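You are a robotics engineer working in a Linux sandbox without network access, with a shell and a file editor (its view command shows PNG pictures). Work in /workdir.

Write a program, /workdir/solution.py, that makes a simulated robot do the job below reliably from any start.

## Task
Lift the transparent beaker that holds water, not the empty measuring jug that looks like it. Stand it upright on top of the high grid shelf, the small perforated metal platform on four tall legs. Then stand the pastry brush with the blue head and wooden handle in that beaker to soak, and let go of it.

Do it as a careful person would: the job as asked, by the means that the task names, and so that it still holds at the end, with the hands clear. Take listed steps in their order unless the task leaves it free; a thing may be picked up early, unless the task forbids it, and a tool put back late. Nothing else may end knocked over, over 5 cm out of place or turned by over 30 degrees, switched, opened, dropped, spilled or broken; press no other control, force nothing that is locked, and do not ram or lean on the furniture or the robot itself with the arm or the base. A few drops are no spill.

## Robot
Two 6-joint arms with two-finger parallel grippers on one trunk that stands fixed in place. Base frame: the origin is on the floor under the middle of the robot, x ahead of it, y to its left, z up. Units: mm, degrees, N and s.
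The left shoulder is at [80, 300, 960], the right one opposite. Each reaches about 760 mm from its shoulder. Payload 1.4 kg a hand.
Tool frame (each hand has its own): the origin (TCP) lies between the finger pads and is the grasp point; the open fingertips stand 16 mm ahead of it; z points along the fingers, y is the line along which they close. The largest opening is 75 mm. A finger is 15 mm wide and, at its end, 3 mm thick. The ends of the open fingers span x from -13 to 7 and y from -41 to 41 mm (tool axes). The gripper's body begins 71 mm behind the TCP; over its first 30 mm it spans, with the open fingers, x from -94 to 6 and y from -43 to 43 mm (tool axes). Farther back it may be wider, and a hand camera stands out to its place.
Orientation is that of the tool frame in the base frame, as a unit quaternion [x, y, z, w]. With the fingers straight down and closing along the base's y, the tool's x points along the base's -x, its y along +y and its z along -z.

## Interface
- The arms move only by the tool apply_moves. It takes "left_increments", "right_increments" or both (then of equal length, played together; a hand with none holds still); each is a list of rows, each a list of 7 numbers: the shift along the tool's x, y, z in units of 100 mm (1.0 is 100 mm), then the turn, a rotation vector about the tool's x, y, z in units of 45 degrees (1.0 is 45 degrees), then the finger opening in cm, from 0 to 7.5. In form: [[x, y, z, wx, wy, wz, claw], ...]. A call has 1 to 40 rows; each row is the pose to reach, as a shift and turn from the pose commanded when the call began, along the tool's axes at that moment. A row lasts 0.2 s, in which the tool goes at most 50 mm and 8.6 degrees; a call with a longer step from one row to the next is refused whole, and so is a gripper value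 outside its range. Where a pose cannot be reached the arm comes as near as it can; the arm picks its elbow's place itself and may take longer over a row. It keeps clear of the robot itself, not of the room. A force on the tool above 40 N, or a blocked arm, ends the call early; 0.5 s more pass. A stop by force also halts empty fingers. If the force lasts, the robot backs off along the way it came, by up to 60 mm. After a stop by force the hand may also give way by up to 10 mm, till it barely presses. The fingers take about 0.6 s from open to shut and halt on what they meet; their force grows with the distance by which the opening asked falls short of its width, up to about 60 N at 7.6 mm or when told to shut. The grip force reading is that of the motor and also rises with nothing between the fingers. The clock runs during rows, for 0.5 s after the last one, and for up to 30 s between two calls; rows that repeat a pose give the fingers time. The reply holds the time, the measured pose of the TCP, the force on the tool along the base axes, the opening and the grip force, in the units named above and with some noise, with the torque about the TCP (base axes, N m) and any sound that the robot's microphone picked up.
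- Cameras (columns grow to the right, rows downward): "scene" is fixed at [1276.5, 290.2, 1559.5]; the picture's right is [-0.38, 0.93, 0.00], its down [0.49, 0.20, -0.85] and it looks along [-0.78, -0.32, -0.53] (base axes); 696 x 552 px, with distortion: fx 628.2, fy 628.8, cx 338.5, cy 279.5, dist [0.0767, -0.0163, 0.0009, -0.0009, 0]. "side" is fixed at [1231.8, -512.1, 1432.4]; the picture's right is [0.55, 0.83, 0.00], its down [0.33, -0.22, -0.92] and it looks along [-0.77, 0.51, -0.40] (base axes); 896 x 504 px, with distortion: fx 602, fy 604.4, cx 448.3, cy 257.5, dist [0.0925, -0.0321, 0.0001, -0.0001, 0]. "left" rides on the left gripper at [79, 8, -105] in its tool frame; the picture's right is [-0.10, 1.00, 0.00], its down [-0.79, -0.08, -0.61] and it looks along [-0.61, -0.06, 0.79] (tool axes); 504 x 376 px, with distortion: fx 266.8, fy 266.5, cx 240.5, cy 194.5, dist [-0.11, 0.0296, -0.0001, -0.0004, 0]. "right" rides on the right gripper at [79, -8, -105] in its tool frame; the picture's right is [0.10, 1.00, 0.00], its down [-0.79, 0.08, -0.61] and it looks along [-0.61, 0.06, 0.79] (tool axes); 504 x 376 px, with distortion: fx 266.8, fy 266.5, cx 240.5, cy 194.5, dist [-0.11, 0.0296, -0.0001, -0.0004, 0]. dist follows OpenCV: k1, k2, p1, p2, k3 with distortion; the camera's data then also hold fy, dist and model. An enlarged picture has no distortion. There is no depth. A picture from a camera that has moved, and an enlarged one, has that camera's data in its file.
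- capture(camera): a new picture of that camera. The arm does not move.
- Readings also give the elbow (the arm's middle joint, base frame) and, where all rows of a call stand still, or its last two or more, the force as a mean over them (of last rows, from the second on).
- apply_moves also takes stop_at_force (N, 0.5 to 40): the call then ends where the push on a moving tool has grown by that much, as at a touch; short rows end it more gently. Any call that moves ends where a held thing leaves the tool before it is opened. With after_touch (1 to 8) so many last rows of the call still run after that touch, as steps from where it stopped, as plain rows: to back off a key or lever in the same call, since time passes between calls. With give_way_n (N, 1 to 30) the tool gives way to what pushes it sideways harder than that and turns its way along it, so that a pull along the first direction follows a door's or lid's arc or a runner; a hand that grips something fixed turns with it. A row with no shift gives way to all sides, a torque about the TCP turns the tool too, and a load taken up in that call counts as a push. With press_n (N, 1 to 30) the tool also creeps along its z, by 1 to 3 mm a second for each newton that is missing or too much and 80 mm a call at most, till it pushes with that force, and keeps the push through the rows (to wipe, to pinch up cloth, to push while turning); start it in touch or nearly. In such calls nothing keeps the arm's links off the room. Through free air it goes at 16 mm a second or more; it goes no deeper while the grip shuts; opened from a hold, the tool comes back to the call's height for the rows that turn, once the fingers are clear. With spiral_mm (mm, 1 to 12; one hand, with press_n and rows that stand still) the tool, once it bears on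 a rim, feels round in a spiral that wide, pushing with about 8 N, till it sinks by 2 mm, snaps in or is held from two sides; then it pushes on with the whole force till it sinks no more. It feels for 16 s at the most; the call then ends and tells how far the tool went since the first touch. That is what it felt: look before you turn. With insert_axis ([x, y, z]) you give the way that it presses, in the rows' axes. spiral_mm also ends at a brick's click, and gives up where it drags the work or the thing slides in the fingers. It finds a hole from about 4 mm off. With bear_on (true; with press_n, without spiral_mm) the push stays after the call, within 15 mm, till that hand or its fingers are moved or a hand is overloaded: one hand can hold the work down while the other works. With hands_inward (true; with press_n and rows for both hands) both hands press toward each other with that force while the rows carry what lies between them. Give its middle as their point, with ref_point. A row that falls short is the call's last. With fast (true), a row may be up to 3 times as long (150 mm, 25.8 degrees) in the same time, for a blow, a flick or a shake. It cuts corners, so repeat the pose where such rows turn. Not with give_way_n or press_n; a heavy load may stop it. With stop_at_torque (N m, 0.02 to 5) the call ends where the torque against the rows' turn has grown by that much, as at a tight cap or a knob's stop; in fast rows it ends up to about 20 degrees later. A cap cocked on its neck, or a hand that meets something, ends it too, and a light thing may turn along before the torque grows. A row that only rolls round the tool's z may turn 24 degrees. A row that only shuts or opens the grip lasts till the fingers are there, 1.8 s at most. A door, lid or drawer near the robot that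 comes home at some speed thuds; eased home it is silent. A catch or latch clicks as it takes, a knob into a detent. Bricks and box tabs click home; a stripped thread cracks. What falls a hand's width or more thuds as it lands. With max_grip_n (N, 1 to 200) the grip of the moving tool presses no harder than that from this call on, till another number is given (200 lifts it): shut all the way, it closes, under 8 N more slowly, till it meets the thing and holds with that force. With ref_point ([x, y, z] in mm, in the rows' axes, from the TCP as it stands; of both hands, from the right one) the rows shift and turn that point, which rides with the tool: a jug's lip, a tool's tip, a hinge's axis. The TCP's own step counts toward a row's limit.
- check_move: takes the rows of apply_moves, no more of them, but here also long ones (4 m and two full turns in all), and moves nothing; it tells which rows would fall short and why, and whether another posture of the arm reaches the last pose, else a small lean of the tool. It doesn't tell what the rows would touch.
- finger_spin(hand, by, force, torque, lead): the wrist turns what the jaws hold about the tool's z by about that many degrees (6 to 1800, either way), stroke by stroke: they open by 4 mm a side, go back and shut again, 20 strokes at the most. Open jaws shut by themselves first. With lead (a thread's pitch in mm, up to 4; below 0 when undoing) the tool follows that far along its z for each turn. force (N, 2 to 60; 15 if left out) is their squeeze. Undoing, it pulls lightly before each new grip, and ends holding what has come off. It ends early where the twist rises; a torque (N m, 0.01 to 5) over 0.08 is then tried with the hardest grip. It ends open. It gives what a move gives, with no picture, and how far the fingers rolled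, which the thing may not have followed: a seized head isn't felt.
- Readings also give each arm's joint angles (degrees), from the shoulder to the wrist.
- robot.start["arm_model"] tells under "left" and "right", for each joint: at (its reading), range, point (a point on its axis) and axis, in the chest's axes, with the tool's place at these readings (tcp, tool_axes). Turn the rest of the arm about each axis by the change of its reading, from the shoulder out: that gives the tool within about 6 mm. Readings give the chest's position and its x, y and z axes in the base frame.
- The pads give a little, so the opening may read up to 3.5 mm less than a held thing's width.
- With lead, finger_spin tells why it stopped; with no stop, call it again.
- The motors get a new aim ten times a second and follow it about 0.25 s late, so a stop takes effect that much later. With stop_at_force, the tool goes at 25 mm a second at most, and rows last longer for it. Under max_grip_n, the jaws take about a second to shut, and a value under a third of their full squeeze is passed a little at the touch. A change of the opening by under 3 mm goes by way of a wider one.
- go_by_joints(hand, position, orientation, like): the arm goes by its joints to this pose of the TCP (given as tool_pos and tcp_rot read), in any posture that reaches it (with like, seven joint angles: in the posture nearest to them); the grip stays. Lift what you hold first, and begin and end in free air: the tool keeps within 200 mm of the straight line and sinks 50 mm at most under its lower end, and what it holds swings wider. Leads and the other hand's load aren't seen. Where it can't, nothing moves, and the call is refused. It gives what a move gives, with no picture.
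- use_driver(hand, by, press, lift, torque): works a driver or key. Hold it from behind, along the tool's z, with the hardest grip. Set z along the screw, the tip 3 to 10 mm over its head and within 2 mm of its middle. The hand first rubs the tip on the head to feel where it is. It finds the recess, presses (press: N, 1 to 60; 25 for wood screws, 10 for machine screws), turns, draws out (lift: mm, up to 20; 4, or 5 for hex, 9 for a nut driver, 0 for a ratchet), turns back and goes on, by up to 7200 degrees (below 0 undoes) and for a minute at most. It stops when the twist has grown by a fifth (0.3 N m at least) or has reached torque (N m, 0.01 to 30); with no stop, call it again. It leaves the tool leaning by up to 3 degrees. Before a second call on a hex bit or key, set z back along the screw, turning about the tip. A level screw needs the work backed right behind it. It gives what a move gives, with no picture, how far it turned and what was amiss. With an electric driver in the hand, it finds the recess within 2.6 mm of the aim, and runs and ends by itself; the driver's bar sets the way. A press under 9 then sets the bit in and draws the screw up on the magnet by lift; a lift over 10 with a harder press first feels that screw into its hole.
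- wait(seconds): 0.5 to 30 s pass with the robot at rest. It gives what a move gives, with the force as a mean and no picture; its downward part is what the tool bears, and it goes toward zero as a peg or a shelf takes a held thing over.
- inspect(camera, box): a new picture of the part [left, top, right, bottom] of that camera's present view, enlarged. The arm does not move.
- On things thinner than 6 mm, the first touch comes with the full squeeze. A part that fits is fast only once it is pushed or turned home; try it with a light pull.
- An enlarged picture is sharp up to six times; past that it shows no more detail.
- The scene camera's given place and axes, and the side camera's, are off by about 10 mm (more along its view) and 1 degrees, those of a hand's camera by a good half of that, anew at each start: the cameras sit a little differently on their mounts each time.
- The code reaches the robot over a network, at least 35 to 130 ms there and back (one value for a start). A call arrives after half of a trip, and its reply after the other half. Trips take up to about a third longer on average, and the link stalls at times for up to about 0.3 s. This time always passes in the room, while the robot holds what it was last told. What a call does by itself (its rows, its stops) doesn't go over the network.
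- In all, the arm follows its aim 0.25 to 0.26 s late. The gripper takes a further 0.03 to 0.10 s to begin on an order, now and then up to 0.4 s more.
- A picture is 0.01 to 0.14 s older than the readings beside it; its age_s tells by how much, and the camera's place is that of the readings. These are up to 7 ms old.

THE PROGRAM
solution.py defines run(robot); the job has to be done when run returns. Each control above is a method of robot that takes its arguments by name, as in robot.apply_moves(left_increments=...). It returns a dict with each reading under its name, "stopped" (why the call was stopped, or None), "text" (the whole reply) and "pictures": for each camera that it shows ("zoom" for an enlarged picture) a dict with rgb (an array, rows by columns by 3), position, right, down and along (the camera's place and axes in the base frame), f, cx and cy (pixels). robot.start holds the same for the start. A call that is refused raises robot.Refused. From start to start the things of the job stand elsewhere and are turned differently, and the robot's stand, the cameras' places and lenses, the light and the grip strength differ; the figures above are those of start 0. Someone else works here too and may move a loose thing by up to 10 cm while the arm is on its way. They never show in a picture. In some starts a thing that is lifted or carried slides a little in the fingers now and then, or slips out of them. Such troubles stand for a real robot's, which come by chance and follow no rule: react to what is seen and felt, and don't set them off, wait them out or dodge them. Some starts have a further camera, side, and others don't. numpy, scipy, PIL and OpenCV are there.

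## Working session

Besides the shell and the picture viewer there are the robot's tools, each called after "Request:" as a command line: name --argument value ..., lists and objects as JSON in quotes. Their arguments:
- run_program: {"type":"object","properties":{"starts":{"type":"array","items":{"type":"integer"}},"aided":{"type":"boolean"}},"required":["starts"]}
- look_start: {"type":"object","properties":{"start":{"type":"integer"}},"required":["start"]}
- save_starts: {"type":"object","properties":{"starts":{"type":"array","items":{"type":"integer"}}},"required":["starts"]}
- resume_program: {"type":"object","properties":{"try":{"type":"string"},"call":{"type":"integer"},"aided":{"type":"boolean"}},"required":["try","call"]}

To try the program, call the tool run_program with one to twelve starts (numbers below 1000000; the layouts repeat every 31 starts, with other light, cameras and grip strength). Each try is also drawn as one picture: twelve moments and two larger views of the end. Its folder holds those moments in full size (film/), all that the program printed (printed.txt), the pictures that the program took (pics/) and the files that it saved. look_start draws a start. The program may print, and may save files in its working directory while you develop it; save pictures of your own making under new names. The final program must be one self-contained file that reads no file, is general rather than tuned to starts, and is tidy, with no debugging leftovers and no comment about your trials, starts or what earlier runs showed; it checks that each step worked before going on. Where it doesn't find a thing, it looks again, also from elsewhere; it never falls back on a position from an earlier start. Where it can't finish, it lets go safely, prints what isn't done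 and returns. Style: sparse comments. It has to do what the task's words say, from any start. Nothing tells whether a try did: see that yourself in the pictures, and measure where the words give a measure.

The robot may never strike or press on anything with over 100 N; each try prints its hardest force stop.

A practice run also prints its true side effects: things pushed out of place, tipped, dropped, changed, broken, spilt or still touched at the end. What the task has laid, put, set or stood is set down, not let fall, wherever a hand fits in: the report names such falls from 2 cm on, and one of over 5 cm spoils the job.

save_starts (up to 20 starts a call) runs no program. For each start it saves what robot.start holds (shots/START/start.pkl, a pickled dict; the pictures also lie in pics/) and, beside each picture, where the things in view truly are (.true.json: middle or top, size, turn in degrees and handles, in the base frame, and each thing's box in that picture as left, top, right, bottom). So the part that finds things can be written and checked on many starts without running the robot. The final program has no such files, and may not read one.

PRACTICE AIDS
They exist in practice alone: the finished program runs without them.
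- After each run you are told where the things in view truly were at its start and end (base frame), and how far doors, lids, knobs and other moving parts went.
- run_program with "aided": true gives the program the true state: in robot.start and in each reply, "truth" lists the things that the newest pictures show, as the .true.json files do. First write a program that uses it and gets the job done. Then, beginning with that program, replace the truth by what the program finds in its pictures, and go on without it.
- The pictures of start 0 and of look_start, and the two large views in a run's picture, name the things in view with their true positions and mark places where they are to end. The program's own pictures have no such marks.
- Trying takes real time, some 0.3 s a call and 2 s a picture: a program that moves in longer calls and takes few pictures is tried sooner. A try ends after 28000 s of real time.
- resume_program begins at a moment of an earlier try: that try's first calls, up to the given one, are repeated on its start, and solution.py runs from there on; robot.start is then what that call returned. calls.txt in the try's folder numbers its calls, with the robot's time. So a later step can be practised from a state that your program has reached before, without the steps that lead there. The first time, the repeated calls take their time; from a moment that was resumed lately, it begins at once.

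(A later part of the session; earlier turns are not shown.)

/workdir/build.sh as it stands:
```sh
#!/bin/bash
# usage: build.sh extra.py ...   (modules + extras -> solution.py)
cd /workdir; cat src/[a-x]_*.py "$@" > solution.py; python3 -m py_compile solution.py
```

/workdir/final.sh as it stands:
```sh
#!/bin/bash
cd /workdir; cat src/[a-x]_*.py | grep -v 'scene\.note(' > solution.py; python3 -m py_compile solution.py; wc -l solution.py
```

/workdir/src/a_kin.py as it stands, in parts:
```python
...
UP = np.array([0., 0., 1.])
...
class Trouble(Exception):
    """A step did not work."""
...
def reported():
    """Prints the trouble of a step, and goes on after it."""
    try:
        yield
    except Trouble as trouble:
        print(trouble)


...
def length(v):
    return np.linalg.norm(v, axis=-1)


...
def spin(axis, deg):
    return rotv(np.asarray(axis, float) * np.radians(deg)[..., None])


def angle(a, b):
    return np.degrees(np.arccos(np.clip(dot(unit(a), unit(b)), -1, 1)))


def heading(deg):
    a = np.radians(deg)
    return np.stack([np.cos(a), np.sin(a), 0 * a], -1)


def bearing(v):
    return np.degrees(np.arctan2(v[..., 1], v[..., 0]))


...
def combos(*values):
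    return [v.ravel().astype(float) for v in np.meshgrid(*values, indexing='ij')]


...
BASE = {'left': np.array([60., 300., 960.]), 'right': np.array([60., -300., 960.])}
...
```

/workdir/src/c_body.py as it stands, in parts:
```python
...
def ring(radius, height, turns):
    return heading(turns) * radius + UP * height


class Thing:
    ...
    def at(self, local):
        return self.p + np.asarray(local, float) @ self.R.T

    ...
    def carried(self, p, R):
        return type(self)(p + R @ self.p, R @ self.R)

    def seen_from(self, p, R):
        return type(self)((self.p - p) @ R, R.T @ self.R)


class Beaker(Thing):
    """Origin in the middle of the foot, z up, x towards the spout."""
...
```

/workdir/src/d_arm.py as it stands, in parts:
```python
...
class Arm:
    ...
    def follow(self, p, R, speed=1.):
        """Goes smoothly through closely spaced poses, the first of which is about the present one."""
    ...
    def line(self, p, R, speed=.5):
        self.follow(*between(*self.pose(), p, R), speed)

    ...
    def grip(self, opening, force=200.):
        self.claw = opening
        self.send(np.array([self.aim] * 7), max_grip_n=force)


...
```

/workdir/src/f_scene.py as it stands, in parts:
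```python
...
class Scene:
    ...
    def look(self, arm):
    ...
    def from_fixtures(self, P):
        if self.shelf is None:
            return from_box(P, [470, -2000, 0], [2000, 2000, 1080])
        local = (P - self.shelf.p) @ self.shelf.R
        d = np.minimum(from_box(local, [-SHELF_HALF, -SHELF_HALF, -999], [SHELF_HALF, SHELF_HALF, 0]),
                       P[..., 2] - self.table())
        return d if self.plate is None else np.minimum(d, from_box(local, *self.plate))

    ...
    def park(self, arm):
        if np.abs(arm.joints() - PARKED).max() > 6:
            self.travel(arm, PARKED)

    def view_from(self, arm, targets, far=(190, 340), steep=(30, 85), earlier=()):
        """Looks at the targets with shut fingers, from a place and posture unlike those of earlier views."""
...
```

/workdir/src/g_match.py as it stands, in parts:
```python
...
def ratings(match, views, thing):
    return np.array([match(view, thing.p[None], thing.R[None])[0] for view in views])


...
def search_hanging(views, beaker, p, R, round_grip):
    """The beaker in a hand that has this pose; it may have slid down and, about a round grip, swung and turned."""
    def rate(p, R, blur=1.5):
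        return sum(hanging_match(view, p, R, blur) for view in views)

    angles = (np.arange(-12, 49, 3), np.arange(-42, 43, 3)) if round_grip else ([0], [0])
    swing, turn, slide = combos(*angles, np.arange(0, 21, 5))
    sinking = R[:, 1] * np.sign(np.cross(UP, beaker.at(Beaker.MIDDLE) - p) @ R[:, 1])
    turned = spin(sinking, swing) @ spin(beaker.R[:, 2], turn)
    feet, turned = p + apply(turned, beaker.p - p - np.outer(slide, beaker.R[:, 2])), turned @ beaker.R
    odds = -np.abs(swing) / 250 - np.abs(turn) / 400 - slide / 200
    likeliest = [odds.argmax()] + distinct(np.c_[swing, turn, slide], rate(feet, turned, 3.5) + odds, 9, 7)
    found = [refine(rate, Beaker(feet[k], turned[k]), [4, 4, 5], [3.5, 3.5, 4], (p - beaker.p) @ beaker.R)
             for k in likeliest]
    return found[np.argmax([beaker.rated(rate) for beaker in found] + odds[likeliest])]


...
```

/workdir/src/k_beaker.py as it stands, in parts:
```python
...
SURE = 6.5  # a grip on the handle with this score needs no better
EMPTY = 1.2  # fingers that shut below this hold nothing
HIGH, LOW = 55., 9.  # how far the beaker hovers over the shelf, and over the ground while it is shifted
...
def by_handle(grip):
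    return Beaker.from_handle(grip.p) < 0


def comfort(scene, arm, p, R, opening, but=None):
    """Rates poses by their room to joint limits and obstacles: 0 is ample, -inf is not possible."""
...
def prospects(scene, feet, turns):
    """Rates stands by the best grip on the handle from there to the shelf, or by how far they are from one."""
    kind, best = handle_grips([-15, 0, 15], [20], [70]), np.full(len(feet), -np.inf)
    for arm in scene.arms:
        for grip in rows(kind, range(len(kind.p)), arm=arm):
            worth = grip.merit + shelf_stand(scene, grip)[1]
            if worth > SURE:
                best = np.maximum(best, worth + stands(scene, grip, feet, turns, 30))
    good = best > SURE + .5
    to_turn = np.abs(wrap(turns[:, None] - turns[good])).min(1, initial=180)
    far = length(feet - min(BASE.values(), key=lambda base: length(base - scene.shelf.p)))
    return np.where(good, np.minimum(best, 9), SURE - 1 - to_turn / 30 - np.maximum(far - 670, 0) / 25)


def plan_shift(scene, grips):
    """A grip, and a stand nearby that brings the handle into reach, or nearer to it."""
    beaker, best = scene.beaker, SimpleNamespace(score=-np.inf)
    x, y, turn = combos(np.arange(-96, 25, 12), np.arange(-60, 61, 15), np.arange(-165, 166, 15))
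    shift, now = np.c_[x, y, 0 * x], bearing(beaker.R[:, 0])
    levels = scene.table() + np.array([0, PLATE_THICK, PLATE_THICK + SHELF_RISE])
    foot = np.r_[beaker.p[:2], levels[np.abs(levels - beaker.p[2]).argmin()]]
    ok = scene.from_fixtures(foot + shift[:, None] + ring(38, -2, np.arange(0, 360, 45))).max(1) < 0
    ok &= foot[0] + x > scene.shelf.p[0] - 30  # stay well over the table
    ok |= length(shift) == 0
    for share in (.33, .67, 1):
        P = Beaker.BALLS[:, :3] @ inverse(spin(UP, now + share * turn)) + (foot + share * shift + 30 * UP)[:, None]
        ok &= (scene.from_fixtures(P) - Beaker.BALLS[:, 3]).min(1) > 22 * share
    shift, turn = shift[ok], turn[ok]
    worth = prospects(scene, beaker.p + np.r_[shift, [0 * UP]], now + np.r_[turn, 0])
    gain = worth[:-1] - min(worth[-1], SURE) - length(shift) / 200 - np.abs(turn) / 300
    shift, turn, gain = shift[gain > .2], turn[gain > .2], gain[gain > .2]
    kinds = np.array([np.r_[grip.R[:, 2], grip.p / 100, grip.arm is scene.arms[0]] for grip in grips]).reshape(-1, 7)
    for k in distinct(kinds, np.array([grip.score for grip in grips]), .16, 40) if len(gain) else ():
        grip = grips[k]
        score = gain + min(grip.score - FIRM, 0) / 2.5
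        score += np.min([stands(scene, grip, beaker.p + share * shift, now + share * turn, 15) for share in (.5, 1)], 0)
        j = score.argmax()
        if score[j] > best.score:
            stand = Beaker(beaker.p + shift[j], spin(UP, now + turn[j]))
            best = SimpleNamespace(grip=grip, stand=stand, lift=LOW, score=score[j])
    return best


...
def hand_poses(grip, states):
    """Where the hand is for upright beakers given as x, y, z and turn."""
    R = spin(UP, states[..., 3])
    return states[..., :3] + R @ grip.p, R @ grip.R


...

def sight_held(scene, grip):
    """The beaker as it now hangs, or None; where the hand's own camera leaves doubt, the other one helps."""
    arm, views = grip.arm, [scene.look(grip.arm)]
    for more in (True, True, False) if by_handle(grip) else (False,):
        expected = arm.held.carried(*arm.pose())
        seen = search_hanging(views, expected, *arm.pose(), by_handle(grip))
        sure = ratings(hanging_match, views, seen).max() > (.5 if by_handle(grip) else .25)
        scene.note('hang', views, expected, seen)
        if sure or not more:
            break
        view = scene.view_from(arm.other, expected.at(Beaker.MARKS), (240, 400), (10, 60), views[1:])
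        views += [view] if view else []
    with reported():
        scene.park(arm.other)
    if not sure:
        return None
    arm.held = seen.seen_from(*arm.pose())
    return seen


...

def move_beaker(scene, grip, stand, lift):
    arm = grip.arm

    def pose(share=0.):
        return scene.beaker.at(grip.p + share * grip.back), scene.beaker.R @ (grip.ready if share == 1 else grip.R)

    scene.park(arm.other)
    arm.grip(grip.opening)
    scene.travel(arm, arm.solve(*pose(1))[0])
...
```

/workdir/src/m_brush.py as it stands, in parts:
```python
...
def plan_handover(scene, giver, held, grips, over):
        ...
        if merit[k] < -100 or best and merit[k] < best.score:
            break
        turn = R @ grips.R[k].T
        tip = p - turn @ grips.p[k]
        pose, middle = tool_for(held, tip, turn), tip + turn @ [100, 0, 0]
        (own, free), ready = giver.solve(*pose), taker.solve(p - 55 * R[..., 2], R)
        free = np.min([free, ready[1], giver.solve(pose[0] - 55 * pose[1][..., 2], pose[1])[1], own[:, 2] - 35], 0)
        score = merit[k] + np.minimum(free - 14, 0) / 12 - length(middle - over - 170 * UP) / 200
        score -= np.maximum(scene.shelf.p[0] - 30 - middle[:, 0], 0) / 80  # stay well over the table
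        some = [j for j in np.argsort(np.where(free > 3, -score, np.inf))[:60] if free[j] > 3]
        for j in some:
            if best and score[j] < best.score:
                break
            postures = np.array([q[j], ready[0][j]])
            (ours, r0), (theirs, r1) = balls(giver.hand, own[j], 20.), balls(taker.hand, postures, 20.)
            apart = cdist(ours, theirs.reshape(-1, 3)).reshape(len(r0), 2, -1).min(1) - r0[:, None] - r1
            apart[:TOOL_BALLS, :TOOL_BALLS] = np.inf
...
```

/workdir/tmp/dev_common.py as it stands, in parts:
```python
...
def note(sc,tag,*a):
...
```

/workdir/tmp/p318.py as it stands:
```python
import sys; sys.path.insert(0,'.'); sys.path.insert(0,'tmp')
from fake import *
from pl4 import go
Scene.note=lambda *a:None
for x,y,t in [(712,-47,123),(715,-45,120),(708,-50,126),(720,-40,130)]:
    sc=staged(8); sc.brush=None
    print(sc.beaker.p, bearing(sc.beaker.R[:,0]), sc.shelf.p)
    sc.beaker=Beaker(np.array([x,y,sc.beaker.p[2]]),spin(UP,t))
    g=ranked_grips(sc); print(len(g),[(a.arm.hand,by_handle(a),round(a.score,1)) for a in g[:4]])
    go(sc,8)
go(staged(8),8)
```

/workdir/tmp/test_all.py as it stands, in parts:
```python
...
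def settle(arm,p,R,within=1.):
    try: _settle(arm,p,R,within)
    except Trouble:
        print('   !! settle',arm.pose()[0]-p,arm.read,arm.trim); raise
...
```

View /workdir/tmp/m.png

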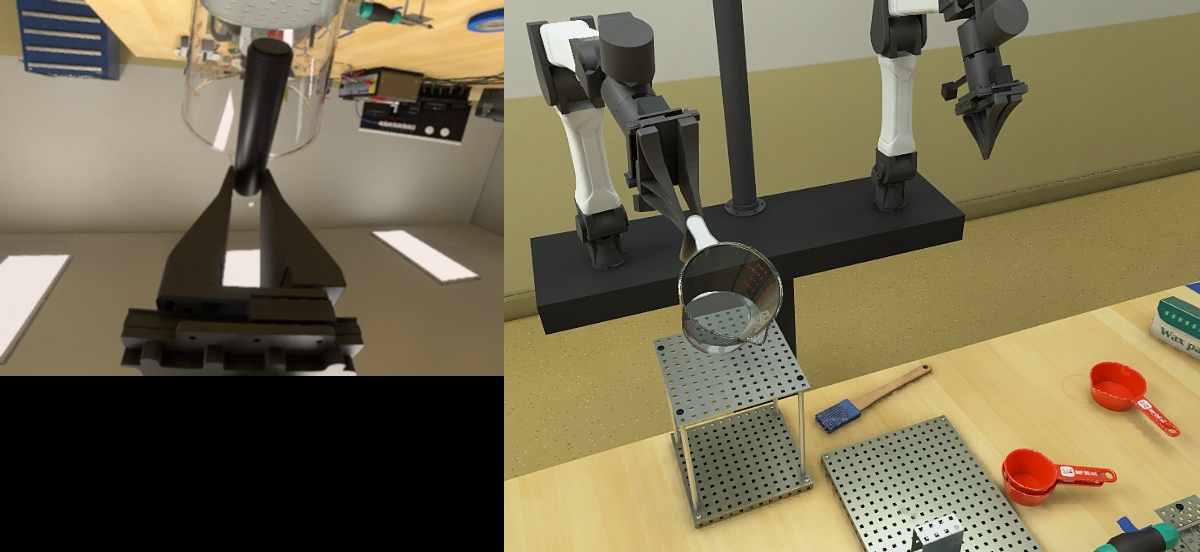

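```bash
cd /workdir && python - <<'E'
import re
f='src/k_beaker.py'; s=open(f).read()
a=s.index('def sight_held(scene, grip):'); b=s.index('def move_beaker(')
new='''def sight_held(scene, grip, helped=True):
    """Whether it is seen how the beaker now hangs; where the hand's own camera leaves doubt, the other one helps."""
    arm, views = grip.arm, [scene.look(grip.arm)]
    for more in (True, True, False) if helped and by_handle(grip) else (False,):
        expected = arm.held.carried(*arm.pose())
        seen = search_hanging(views, expected, *arm.pose(), by_handle(grip))
        sure = ratings(hanging_match, views, seen).max() > (.5 if by_handle(grip) else .25)
        scene.note('hang', views, expected, seen)
        if sure or not more:
            break
        view = scene.view_from(arm.other, expected.at(Beaker.MARKS), (240, 400), (10, 60), views[1:])
        views += [view] if view else []
    with reported():
        scene.park(arm.other)
    if sure:
        arm.held = seen.seen_from(*arm.pose())
    return sure


def droop(grip):
    """How far the beaker has slid in the fingers, its tilt, and how much lower its foot hangs than it should."""
    p, R = grip.arm.pose()
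    beaker = grip.arm.held.carried(p, R)
    lowest = beaker.p[2] - Beaker.FOOT * length(beaker.R[:2, 2])
    return ((p - beaker.p) @ beaker.R - grip.p)[2], angle(beaker.R[:, 2], UP), p[2] - grip.p[2] - lowest


def landing(scene, grip, foot):
    """The hand's way, and its orientation, that stands the hanging beaker on its lowest edge and rolls it upright."""
    arm, (p, R) = grip.arm, grip.arm.pose()
    beaker = arm.held.carried(p, R)
    tilt, axis = angle(beaker.R[:, 2], UP), heading(bearing(beaker.R[:, 2]) - 90)
    by_hand, yaw = combos(np.linspace(0, min(tilt, 18), 6), np.arange(-30, 31, 5))
    righted = np.linspace(by_hand, tilt, 20)
    turn, low = spin(UP, yaw) @ spin(axis, righted), Beaker.FOOT * np.sin(np.radians(tilt - righted))
    p, R = foot + low[..., None] * UP + turn @ (p - beaker.p), turn[0] @ R
    ease = np.min([comfort(scene, arm, at, R, arm.opening) for at in (p[0] + 20 * UP, p[0], p[-1])], 0)
    k = np.argmax(np.where(ease > -np.inf, ease - low[0] / 2, -99 - by_hand) - np.abs(yaw) / 10)
    return p[:1 if tilt - by_hand[k] < 8 else None, k], R[k]


def set_down(scene, grip, state):
    """Lowers the beaker till its stand bears it, and lets go."""
    arm = grip.arm
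    height = np.clip((arm.pose()[0] - hand_poses(grip, state)[0])[2], 0, HIGH)
    sight_held(scene, grip)
    way, R = landing(scene, grip, state[:3])
    with reported():
        arm.line(way[0] + height * UP, R, .3)
    scene.note('hover')
    for p, R in (way[0], R), (way[0], R), (way[0], arm.pose()[1]):
        if arm.opening < EMPTY:
            raise Trouble('the beaker left the fingers')
        with reported():
            arm.line(p, R, .15)
            break
    scene.beaker = Beaker(state[:3], spin(UP, bearing(R @ arm.held.R[:, 0])))
    arm.held, arm.trim = None, np.zeros(6)
    for p in way[3::4]:
        with reported():
            arm.line(p, R, .15)
    scene.note('rolled')
    arm.line(way[-1] - 4 * UP, R, .05)
    arm.ease()
    scene.note('borne')
    arm.grip(grip.opening)


def carry(scene, grip, way, high):
    """Takes the gripped beaker along the way in short legs; if the hold fails early on the way up, it goes back."""
    arm, opening = grip.arm, grip.arm.opening
    play = 1. if by_handle(grip) else max(.4 * opening, 1.5)
    legs = [np.linspace(a, b, int(length(b - a) / 70) + 2)[1:] for a, b in zip(way[1:-2], way[2:-1])]
    states, passed, extra = np.concatenate([way[:2]] + legs), 0, 0.

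    def poses(states):
        return hand_poses(grip, states + [0, 0, extra, 0])

    try:
        for passed, (a, b) in enumerate(zip(states, states[1:])):
            scene.been_high |= b[2] > scene.shelf.p[2]
            arm.follow(*poses(np.linspace(a, b, 30)), .5 if passed else .2)
            if not passed:
                arm.settle(*poses(b), 4.)
                scene.note('raised')
            if high:
                seen = (not passed or by_handle(grip)) and sight_held(scene, grip, helped=not passed)
                (slide, tilt, lower), loose = droop(grip), abs(arm.opening - opening) > play
                scene.note('droop', passed, len(states), seen, slide, tilt, lower, loose)
                lower = max(lower - 12, 20 * loose)
                if lower > extra + 8:
                    extra = lower
                    arm.line(*poses(b), .3)
                poor = slide > 16 or tilt > 16 if passed else slide > 9 or tilt > 11 or not seen
                if (loose or poor) and passed < len(states) / 2:
                    raise Trouble('the beaker is not held well')
    except Trouble:
        if arm.opening >= EMPTY:
            for state in states[1:passed + 1][::-1]:
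                with reported():
                    arm.line(*poses(state), .4)
            set_down(scene, grip, way[0])
        raise
    with reported():
        arm.settle(*poses(states[-1]), 3.)
    set_down(scene, grip, way[-1])


'''
s=s[:a]+new+s[b:]
s=s.replace('''    far = length(feet - min(BASE.values(), key=lambda base: length(base - scene.shelf.p)))
    return np.where(good, np.minimum(best, 9), SURE - 1 - to_turn / 30 - np.maximum(far - 670, 0) / 25)''','''    far = length(feet - min(BASE.values(), key=lambda base: length(base - scene.shelf.p))) - 670
    cramped = 205 - length((feet - scene.shelf.p)[:, :2])  # next to the shelf the handle has no room to swing
    hope = SURE - 1 - to_turn / 30 - np.maximum(far, 0) / 25 - np.maximum(cramped, 0) / 30
    return np.where(good, np.minimum(best, 9), hope)''')
open(f,'w').write(s)
f='src/g_match.py'; s=open(f).read()
s=s.replace('''    swing, turn, slide = combos(*angles, np.arange(0, 21, 5))''','''    swing, turn, slide = combos(*angles, np.arange(0, max(112 - ((p - beaker.p) @ beaker.R)[2], 21), 5))''')
open(f,'w').write(s)
f='src/m_brush.py'; s=open(f).read()
s=s.replace('''        score -= np.maximum(scene.shelf.p[0] - 30 - middle[:, 0], 0) / 80  # stay well over the table''','''        score -= np.maximum(np.abs(middle[:, 0] - scene.shelf.p[0]) - 30, 0) / 80  # over the table, but within reach''')
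open(f,'w').write(s)
E
grep -n "^def spin" -A8 src/a_kin.py; grep -n "^def angle" -A4 src/a_kin.py; grep -n "'hang'" -A12 tmp/dev_common.py; grep -n "def note" -A22 tmp/dev_common.py; cat tmp/test_all.py; nproc; python -c "
from PIL import Image
import glob
d='runs/056_start340/'
fs=sorted(glob.glob(d+'film/*.png'))[3:9]+sorted(glob.glob(d+'pics/*_left.png'))[5:11]
print(fs)
W=Image.new('RGB',(1680,940))
for k,f in enumerate(fs[:12]):
    im=Image.open(f).convert('RGB'); im.thumbnail((420,313)); W.paste(im,(k%4*420,k//4*313))
W.save('tmp/m.png')
"
```

```text
61:def spin(axis, deg):
62-    return rotv(np.asarray(axis, float) * np.radians(deg)[..., None])
63-
64-
65-def angle(a, b):
66-    return np.degrees(np.arccos(np.clip(dot(unit(a), unit(b)), -1, 1)))
67-
68-
69-def heading(deg):
65:def angle(a, b):
66-    return np.degrees(np.arccos(np.clip(dot(unit(a), unit(b)), -1, 1)))
67-
68-
69-def heading(deg):
30:    if tag=='hang':
31-        vs,old,b=a
32:        for v in vs: v.tag='hang'; v.T=dict(old=(old.p,old.R),seen=(b.p,b.R))
33-        print('    #%d hang'%(len(sc.views)-1),ratings(hanging_match,vs,b).round(2).tolist(),'moved',b.p-old.p,'tilt %.0f turn %.0f'%(angle(b.R[:,2],UP),wrap(bearing(b.R[:,0])-bearing(old.R[:,0]))),'at',((vs[0].arm.pose()[0]-b.p)@b.R).round()); return
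34-    if tag=='pick':
35-        k=a[0]; print('pick',k.arm.hand,'place',k.place,'pitch',k.pitch,'lean',k.lean,'twist',k.twist,'score %.1f'%k.score); return
36-    if tag=='handover':
37-        k=a[0]; print('handover',k.p,'z',k.R[:,2],'y',k.R[:,1],'at',k.brush.at([100,0,0]),'score %.1f'%k.score); return
38-    aided=truths(sc) if tag in ('sightb','found','foundb','dipped','final','hover','down') else False
39-    if tag=='confirm': print('    confirm',a[0].round(2).tolist(),a[1].p-sc.beaker.p); return
40-    if tag in('sightb','final'):
41-        vs,old,b=a
42-        for v in vs: v.tag=tag; v.T=dict(sc.T,old=(old.p,old.R),seen=(b.p,b.R),beaker_seen=(sc.beaker.p,sc.beaker.R))
43-        print('    #%d %s %s'%(len(sc.views)-1,v.arm.hand,tag),ratings(brush_match,vs,b).round(2).tolist(),'moved',(b.at([103,0,0])-old.at([103,0,0]))@old.R,np.degrees(logm(old.R.T@b.R)).round(),brush_err(sc,b) if aided else '',b.p-sc.beaker.p if tag=='final' else ''); return
44-    print('   ',tag,end=' ')
22:def note(sc,tag,*a):
23-    if tag=='surveyed':
24-        if sc.T: sc.off=sc.shelf.p-sc.T['high grid shelf']['top']
25-        print('off',sc.off,len(sc.views)); return
26-    if tag=='plan':
27-        grip,stand=a; print('plan',grip.arm.hand,grip.opening,grip.p,'pitch',round(np.degrees(np.arcsin(-grip.R[2,2]))),round(grip.merit,1),round(grip.score,1),stand.p,round(bearing(stand.R[:,0]))); return
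28-    if tag=='sight':
29-        v,b,rate,h,s=a; v.tag='sight'; old=sc.beaker or v.arm.held.carried(*v.arm.pose()); print('    sight ev %.2f handle %.2f/%.2f'%(b.rated(rate),h,s),'moved',b.p-old.p,'tilt %.0f'%angle(b.R[:,2],UP)); return
30-    if tag=='hang':
31-        vs,old,b=a
32-        for v in vs: v.tag='hang'; v.T=dict(old=(old.p,old.R),seen=(b.p,b.R))
33-        print('    #%d hang'%(len(sc.views)-1),ratings(hanging_match,vs,b).round(2).tolist(),'moved',b.p-old.p,'tilt %.0f turn %.0f'%(angle(b.R[:,2],UP),wrap(bearing(b.R[:,0])-bearing(old.R[:,0]))),'at',((vs[0].arm.pose()[0]-b.p)@b.R).round()); return
34-    if tag=='pick':
35-        k=a[0]; print('pick',k.arm.hand,'place',k.place,'pitch',k.pitch,'lean',k.lean,'twist',k.twist,'score %.1f'%k.score); return
36-    if tag=='handover':
37-        k=a[0]; print('handover',k.p,'z',k.R[:,2],'y',k.R[:,1],'at',k.brush.at([100,0,0]),'score %.1f'%k.score); return
38-    aided=truths(sc) if tag in ('sightb','found','foundb','dipped','final','hover','down') else False
39-    if tag=='confirm': print('    confirm',a[0].round(2).tolist(),a[1].p-sc.beaker.p); return
40-    if tag in('sightb','final'):
41-        vs,old,b=a
42-        for v in vs: v.tag=tag; v.T=dict(sc.T,old=(old.p,old.R),seen=(b.p,b.R),beaker_seen=(sc.beaker.p,sc.beaker.R))
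43-        print('    #%d %s %s'%(len(sc.views)-1,v.arm.hand,tag),ratings(brush_match,vs,b).round(2).tolist(),'moved',(b.at([103,0,0])-old.at([103,0,0]))@old.R,np.degrees(logm(old.R.T@b.R)).round(),brush_err(sc,b) if aided else '',b.p-sc.beaker.p if tag=='final' else ''); return
44-    print('   ',tag,end=' ')
_init=Scene.__init__
def init(sc,robot):
    global SC
    _init(sc,robot); SC=sc; sc.T=truth_of(robot.start) if 'truth' in robot.start else {}; sc.T0=dict(sc.T); sc.off=np.zeros(3)
Scene.__init__=init
class Spy:
    def __init__(s,robot): s.robot=robot
    def __getattr__(s,n): return getattr(s.robot,n)
    def check_move(s,**k):
        r=s.robot.check_move(**k)
        if 'fall short' in r['text']: print('   !! check',r['text'][:150],[a.read.round().tolist() for a in SC.arms])
        return r
    def apply_moves(s,**k):
        r=s.robot.apply_moves(**k); s.r=r
        return r
LOG=[]
_send=Arm.send
def send(arm,aims,**o):
    arm.robot.r=None; old=arm.aim; was=arm.read; LOG.append((arm.hand,old,was,aims,arm.trim))
    try: _send(arm,aims,**o)
    except Trouble:
        r=arm.robot.r
        if r: print('   !! t=%.0f'%r['time'],' | '.join(l for l in r['text'].split('\n') if 'out of reach' in l)[:200],'was',was,'from',old,'to',aims[-1],len(aims),'read',arm.read,'F',r[arm.hand+'_force'],'other',arm.other.read)
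        raise
Arm.send=send
_stray=Arm.stray
def stray(arm):
    print('   !! stray',arm.hand,'read',arm.read,'want',arm.want); _stray(arm)
Arm.stray=stray
_settle=Arm.settle
def settle(arm,p,R,within=1.):
    try: _settle(arm,p,R,within)
    except Trouble:
        print('   !! settle',arm.pose()[0]-p,arm.read,arm.trim); raise
Arm.settle=settle
_run=run
def run(robot):
    try: _run(Spy(robot))
    finally: dump(SC,T=SC.T0,off=SC.off,log=LOG)
2
['runs/056_start340/film/03_140s.png', 'runs/056_start340/film/04_197s.png', 'runs/056_start340/film/05_319s.png', 'runs/056_start340/film/06_457s.png', 'runs/056_start340/film/07_713s.png', 'runs/056_start340/film/08_841s.png', 'runs/056_start340/pics/215_left.png', 'runs/056_start340/pics/245_left.png', 'runs/056_start340/pics/262_left.png', 'runs/056_start340/pics/315_left.png', 'runs/056_start340/pics/339_left.png', 'runs/056_start340/pics/370_left.png']
```

View /workdir/tmp/m.png

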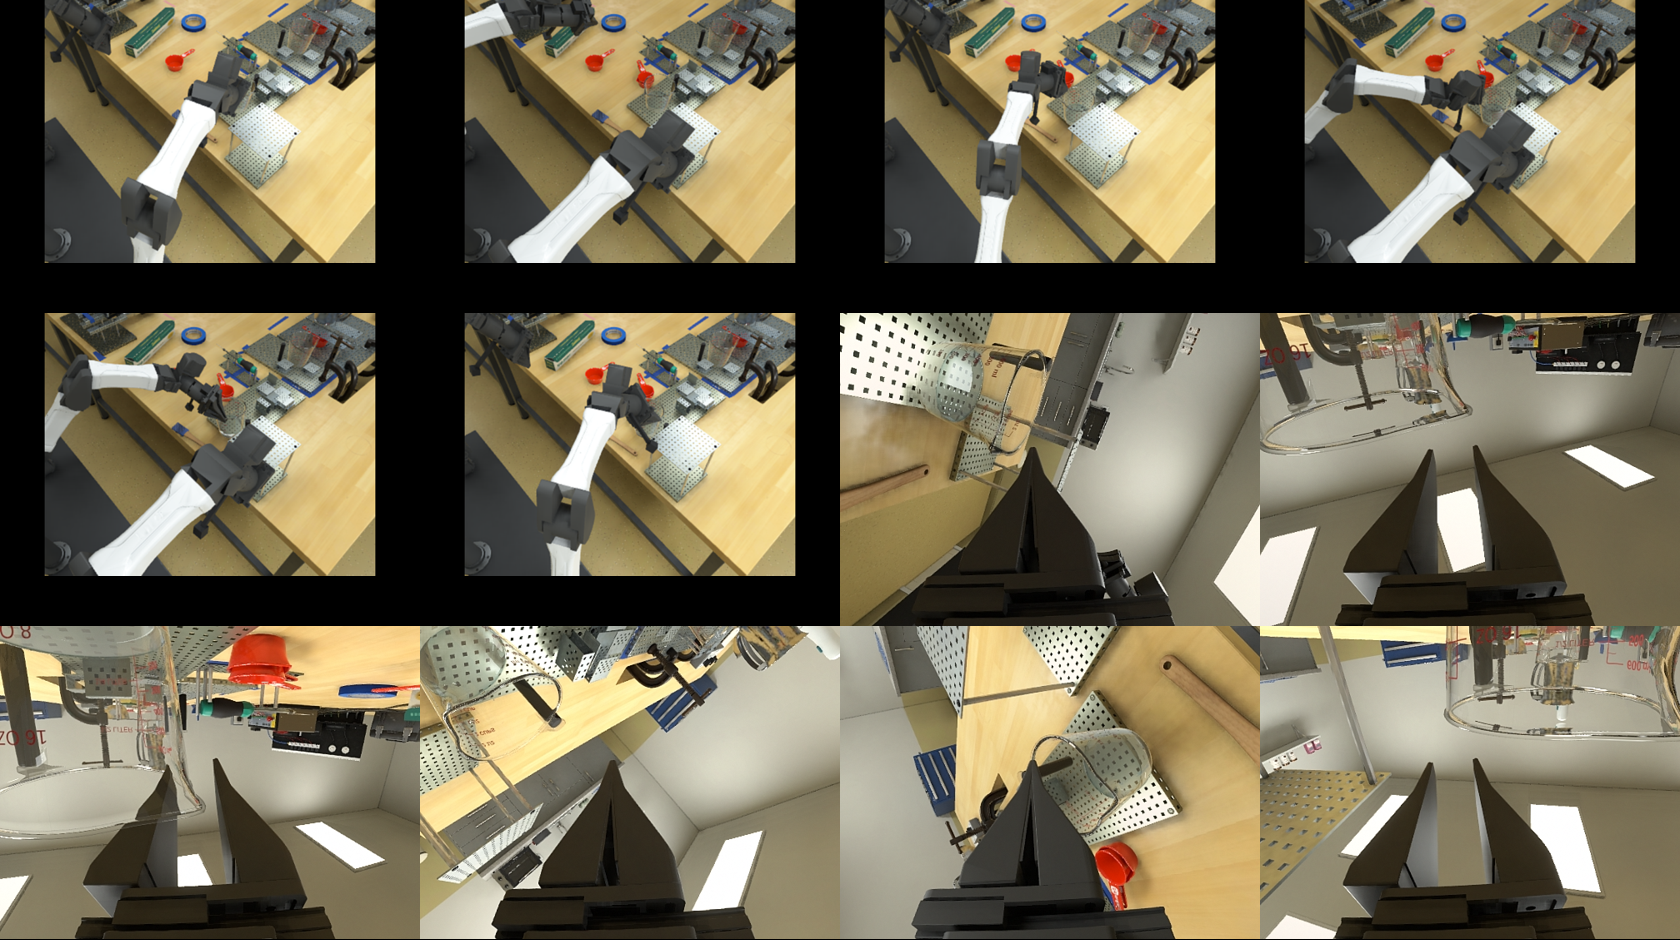

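```bash
cd /workdir && python - <<'E'
f='src/k_beaker.py'; s=open(f).read()
s=s.replace('''    ok = scene.from_fixtures(foot + shift[:, None] + ring(38, -2, np.arange(0, 360, 45))).max(1) < 0
    ok &= foot[0] + x > scene.shelf.p[0] - 30  # stay well over the table
''','''    inner, outer = (scene.from_fixtures(foot + shift[:, None] + ring(radius, -2, np.arange(0, 360, 45))).max(1) < 0
                    for radius in (38, 58))
    ok = inner & (foot[0] + x > scene.shelf.p[0] - 30)  # stay well over the table
''')
s=s.replace('''    shift, turn = shift[ok], turn[ok]
''','''    shift, turn, brink = shift[ok], turn[ok], ~outer[ok]
''')
s=s.replace('''    shift, turn, gain = shift[gain > .2], turn[gain > .2], gain[gain > .2]
''','''    shift, turn, gain = shift[gain > .2], turn[gain > .2], (gain - .8 * brink)[gain > .2]
''')
open(f,'w').write(s)
f='tmp/dev_common.py'; s=open(f).read()
s=s.replace("""    if tag=='pick':""","""    if tag=='droop':
        print('    droop leg %d/%d seen %s slide %.0f tilt %.0f lower %.0f loose %s'%a); return
    if tag=='pick':""",1)
open(f,'w').write(s)
E
./build.sh tmp/dev_common.py tmp/test_all.py; cat tmp/pl5.py | head -30; (timeout 100 python tmp/pl5.py 6 > tmp/o5.txt 2>&1 &) ; timeout 100 python tmp/p318.py | grep '|'; cat tmp/o5.txt
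```

```text
import sys; sys.path.insert(0,'.')
from fake import *
import fake
Scene.note=lambda *a:None
fake.sight_beaker=lambda sc,grip:None
fake.sight_held=lambda sc,grip:grip.arm.held.carried(*grip.arm.pose())
Scene.look=lambda s,arm:SimpleNamespace(p=arm.camera(*arm.pose(),arm.errors)[0],read=arm.read,arm=arm)
G={}
_send=Arm.send
def send(arm,aims,**o):
    p,R=arm.true(aims,arm.errors,arm.load()); P,r=balls(arm.hand,ik(arm.hand,p,R),arm.opening)
    G[G['tag']]=min(G.get(G['tag'],99),(from_box(P-G['shelf'],[-76,-76,-999],[76,76,0])-r).min()); _send(arm,aims,**o)
Arm.send=send
def go(n):
    G.clear(); T=truth(n); G['shelf']=np.array(T['high grid shelf']['top']); G['tag']='first'; t=time.time()
    sc=Scene(Fake(n)); sc.park(sc.arms[0]); sc.park(sc.arms[1]); G['tag']='look'
    for y in (-200,-80): assert sc.view_from(sc.arms[1],patch(110)+[600,y,1020],far=(260,380))
    sc=staged(n); sc.brush=None; out=''
    for k in range(6):
        plan=plan_move(sc,k); arm=plan.grip.arm; g=arm.grip; arm.grip=lambda o,g=g:g(o or 6.); G['tag']='move'
        try: move_beaker(sc,plan.grip,plan.stand,plan.lift); out+=' ok'
        except Trouble as e: out+=f' !!{e}'; continue
        finally: arm.grip=g
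        G['tag']='refind'; sc.been_high=plan.lift==HIGH; sc.former,sc.beaker=sc.beaker,None
        for a in sc.arms[::-1]: out+='v' if sc.view_from(a,sc.former.at(Beaker.MARKS),(190,350),(20,75)) else 'X'
        sc.beaker,sc.former=sc.former,None
        if plan.lift==HIGH: break
    print(n,out,{k:round(v) for k,v in G.items() if k not in('tag','shelf')},'%.0fs'%(time.time()-t),flush=True)
for n in map(int,sys.argv[1:]): go(n)
 8 [712. -47.]  123  | shift l rim p15 s3.3 q3=35 d[ 0. 45.] t-30 | shift l rim p15 s1.5 q3=38 d[ 0. 45.] t-60 | SHELF r H-7 p25 s9.2 q3=73 S9.2
 8 [715. -45.]  120  | shift l rim p15 s3.4 q3=37 d[ 0. 30.] t-15 | shift l rim p15 s2.1 q3=31 d[0. 0.] t-45 | shift l rim p17 s3.9 q3=37 d[ 0. 45.] t-30 | SHELF r H-7 p25 s9.2 q3=74 S9.2
 8 [708. -50.]  126  | shift l rim p17 s3.8 q3=33 d[ 0. 30.] t0 | shift l rim p17 s4.1 q3=34 d[ 0. 15.] t-30 | shift l rim p7 s-0.6 q3=35 d[ 0. 45.] t-75 | SHELF r H+0 p25 s9.7 q3=74 S9.7
 8 [720. -40.]  130  | shift l rim p15 s2.9 q3=31 d[-12.  30.] t-30 | shift l rim p10 s-1.5 q3=27 d[ 0. 45.] t-75 | SHELF r H+0 p25 s9.7 q3=76 S9.7
 8 [720. -23.]  173  | shift l rim p15 s3.5 q3=37 d[-12.  15.] t-30 | shift l rim p17 s3.6 q3=29 d[0. 0.] t-45 | shift l rim p15 s0.9 q3=31 d[ 0. 45.] t-60 | SHELF r H-15 p20 s8.9 q3=82 S8.9
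Traceback (most recent call last):
  File "/workdir/tmp/pl5.py", line 29, in <module>
    for n in map(int,sys.argv[1:]): go(n)
                                    ~~^^^
  File "/workdir/tmp/pl5.py", line 21, in go
    try: move_beaker(sc,plan.grip,plan.stand,plan.lift); out+=' ok'
         ~~~~~~~~~~~^^^^^^^^^^^^^^^^^^^^^^^^^^^^^^^^^^^
  File "<string>", line 1517, in move_beaker
  File "<string>", line 1467, in carry
TypeError: <lambda>() got an unexpected keyword argument 'helped'
```

```bash
cd /workdir && sed -i 's/fake.sight_held=lambda sc,grip:.*/fake.sight_held=lambda sc,grip,helped=True:True/' tmp/pl5.py && timeout 200 python tmp/pl5.py 6 && cp solution.py tmp/dev_1640.py
```

```text
6  okvv {'first': 12, 'look': 12, 'move': 47, 'refind': 87} 2s
```

Request:
run_program --starts '[316]'

```text
start 316: the program ran to its end; ended at 1101 s after 537 calls; force stops 0; side effects: none; picture: runs/058_start316/film.png
truly, at the start (base frame, mm): transparent beaker middle [752.0, -14.0, 928.0], turned -26.0 degrees; high grid shelf top [631.0, -202.0, 1041.0], turned 0.0 degrees; pastry brush middle [590.0, 22.0, 866.0], turned -76.0 degrees; beaker top [764.0, -20.0, 877.0], turned -26.0 degrees; measuring cup middle [757.0, 346.0, 877.0], turned 0.0 degrees; measuring cup middle [821.0, 158.0, 875.0], turned 63.0 degrees; measuring cup middle [828.0, 163.0, 882.0], turned 63.0 degrees
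truly, at the end (base frame, mm): transparent beaker middle [621.0, -202.0, 1096.0], turned 12.0 degrees; high grid shelf top [631.0, -202.0, 1041.0], turned 0.0 degrees; pastry brush middle [596.0, -202.0, 1136.0], turned 3.0 degrees; beaker top [634.0, -199.0, 1045.0], turned 12.0 degrees; measuring cup middle [757.0, 346.0, 877.0], turned 0.0 degrees
truly, parts that move: wax paper box lid turns from 0 (shut) to 130 (open) degrees: 18.6 at the start, 18.6 to 18.6 on the way, 18.6 at the end
een True slide -2 tilt 2 lower 2 loose False
    #19 hang [0.71] moved [1.7 2.2 1.4] tilt 0 turn 2 at [-90.  -0.  69.]
    droop leg 3/10 seen True slide -1 tilt 0 lower -1 loose False
    #20 hang [0.64] moved [-0.1 -0.6  0.1] tilt 1 turn -0 at [-90.  -0.  68.]
    droop leg 4/10 seen True slide -2 tilt 1 lower -1 loose False
    #21 hang [0.61] moved [-0.8 -0.4 -0.3] tilt 1 turn -1 at [-89.  -1.  68.]
    droop leg 5/10 seen True slide -2 tilt 1 lower 0 loose False
    #22 hang [0.59] moved [-0.1  0.1  0.1] tilt 1 turn -0 at [-89.  -1.  68.]
    droop leg 6/10 seen True slide -2 tilt 1 lower -0 loose False
    #23 hang [0.59] moved [1.2 0.2 0.4] tilt 1 turn 0 at [-90.  -0.  68.]
    droop leg 7/10 seen True slide -2 tilt 1 lower -0 loose False
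    #24 hang [0.86] moved [-21.9  -2.3 -18.7] tilt 15 turn 0 at [-88.  -1.  67.]
    droop leg 8/10 seen True slide -3 tilt 15 lower 28 loose False
    #25 hang [0.84] moved [-0.7  0.2 -0. ] tilt 15 turn 0 at [-87.  -1.  67.]
    hover  open right 17.2
    rolled  open right 17.2
    borne  open right 17.2
    found seen [ 631.8 -197.9 1044.8] 14 views 28 
    foundb [587.2  21.6 867.4] 104 views 31  
pick left place 122.0 pitch 54.0 lean 0.0 twist 15.0 score -0.4
    #31 left sightb [1.43] moved [-1.2 -0.3  0.7] [-0.  0. -1.]  
    #32 left sightb [-0.36] moved [ 0.3  2.5 -0.2] [-0. -0. -2.]  
the brush is no longer where it was seen
    foundb [600.9  83.8 866. ] 103 views 36  
pick left place 122.0 pitch 54.0 lean 0.0 twist 15.0 score -0.4
    #36 left sightb [1.52] moved [-0.8 -0.   0.9] [ 0. -0. -1.]  
    #37 left sightb [1.49] moved [ 0.7 -0.9 -0.4] [-0. -0.  0.]  
    down [-0.2 -0.   9.8 10. ] q [-15.  53.  54.  44. -28.  40.] trim [ 0.   0.3 -0.4  0.1  0.1 -0.1] 
    shut  open left 15.9
    #38 right sightb [1.66] moved [-7.7  0.4 -0.9] [-2. -1. -1.]  
handover [179.4  -0.   -5.2] z [-0.1  0.   1. ] y [ 0. -1.  0.] at [ 598.9  108.6 1109.3] score -0.7
    #39 right sightb [0.89] moved [ 0.5 -0.8 -3.1] [ 0. -0. -0.]  
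    #40 right sightb [0.96] moved [ 0.8 -0.5 -0.4] [ 0. -0.  0.]  
    taken  open left 15.9 open right 17.1
    #41 left sightb [1.67] moved [ 6.2 -0.1  2.2] [ 2.  1. -0.]  
    #42 left sightb [1.66, 1.21] moved [ 0.2 -2.9  0.8] [ 2. -0.  0.]  
    confirm [1.52, 1.43] [-0.2  0.8 -0.1]
    dipped  open right 17.1
    #44 right final [0.75, 0.6] moved [-2.4  1.4 -7.9] [-1.  6.  2.]  [16.7  3.2  9.8]
    confirm [1.45, 1.08] [-0.4  0.9 -0.3]
Done: the brush soaks in the beaker on the shelf.
```

```bash
cd /workdir && python - <<'E'
f='src/k_beaker.py'; s=open(f).read()
old=s[s.index("    height = np.clip((arm.pose()[0] - hand_poses(grip, state)[0])[2], 0, HIGH)"):s.index("    scene.beaker = Beaker(state[:3], spin(UP, bearing(R @ arm.held.R[:, 0])))")]
new='''    p, upright = hand_poses(grip, state)
    height = np.clip((arm.pose()[0] - p)[2], 0, HIGH)
    sight_held(scene, grip)
    way, R = landing(scene, grip, state[:3])
    with reported():
        arm.line(way[0] + height * UP, R, .3)
    scene.note('hover')
    for way, R in (way, R), (way, R), (p[None], upright):
        if arm.opening < EMPTY:
            raise Trouble('the beaker left the fingers')
        with reported():
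            arm.line(way[0], R, .15)
            break
'''
s=s.replace(old,new); open(f,'w').write(s)
E
./build.sh; timeout 100 python tmp/pl5.py 8; ./final.sh; python tmp/unused.py; cp solution.py tmp/final_1700.py; rm -rf src_bak_1700; cp -r src src_bak_1700
```

```text
8  okvv okvv okvv okvv {'first': 13, 'look': 13, 'move': 20, 'refind': 39} 6s
1941 solution.py
```

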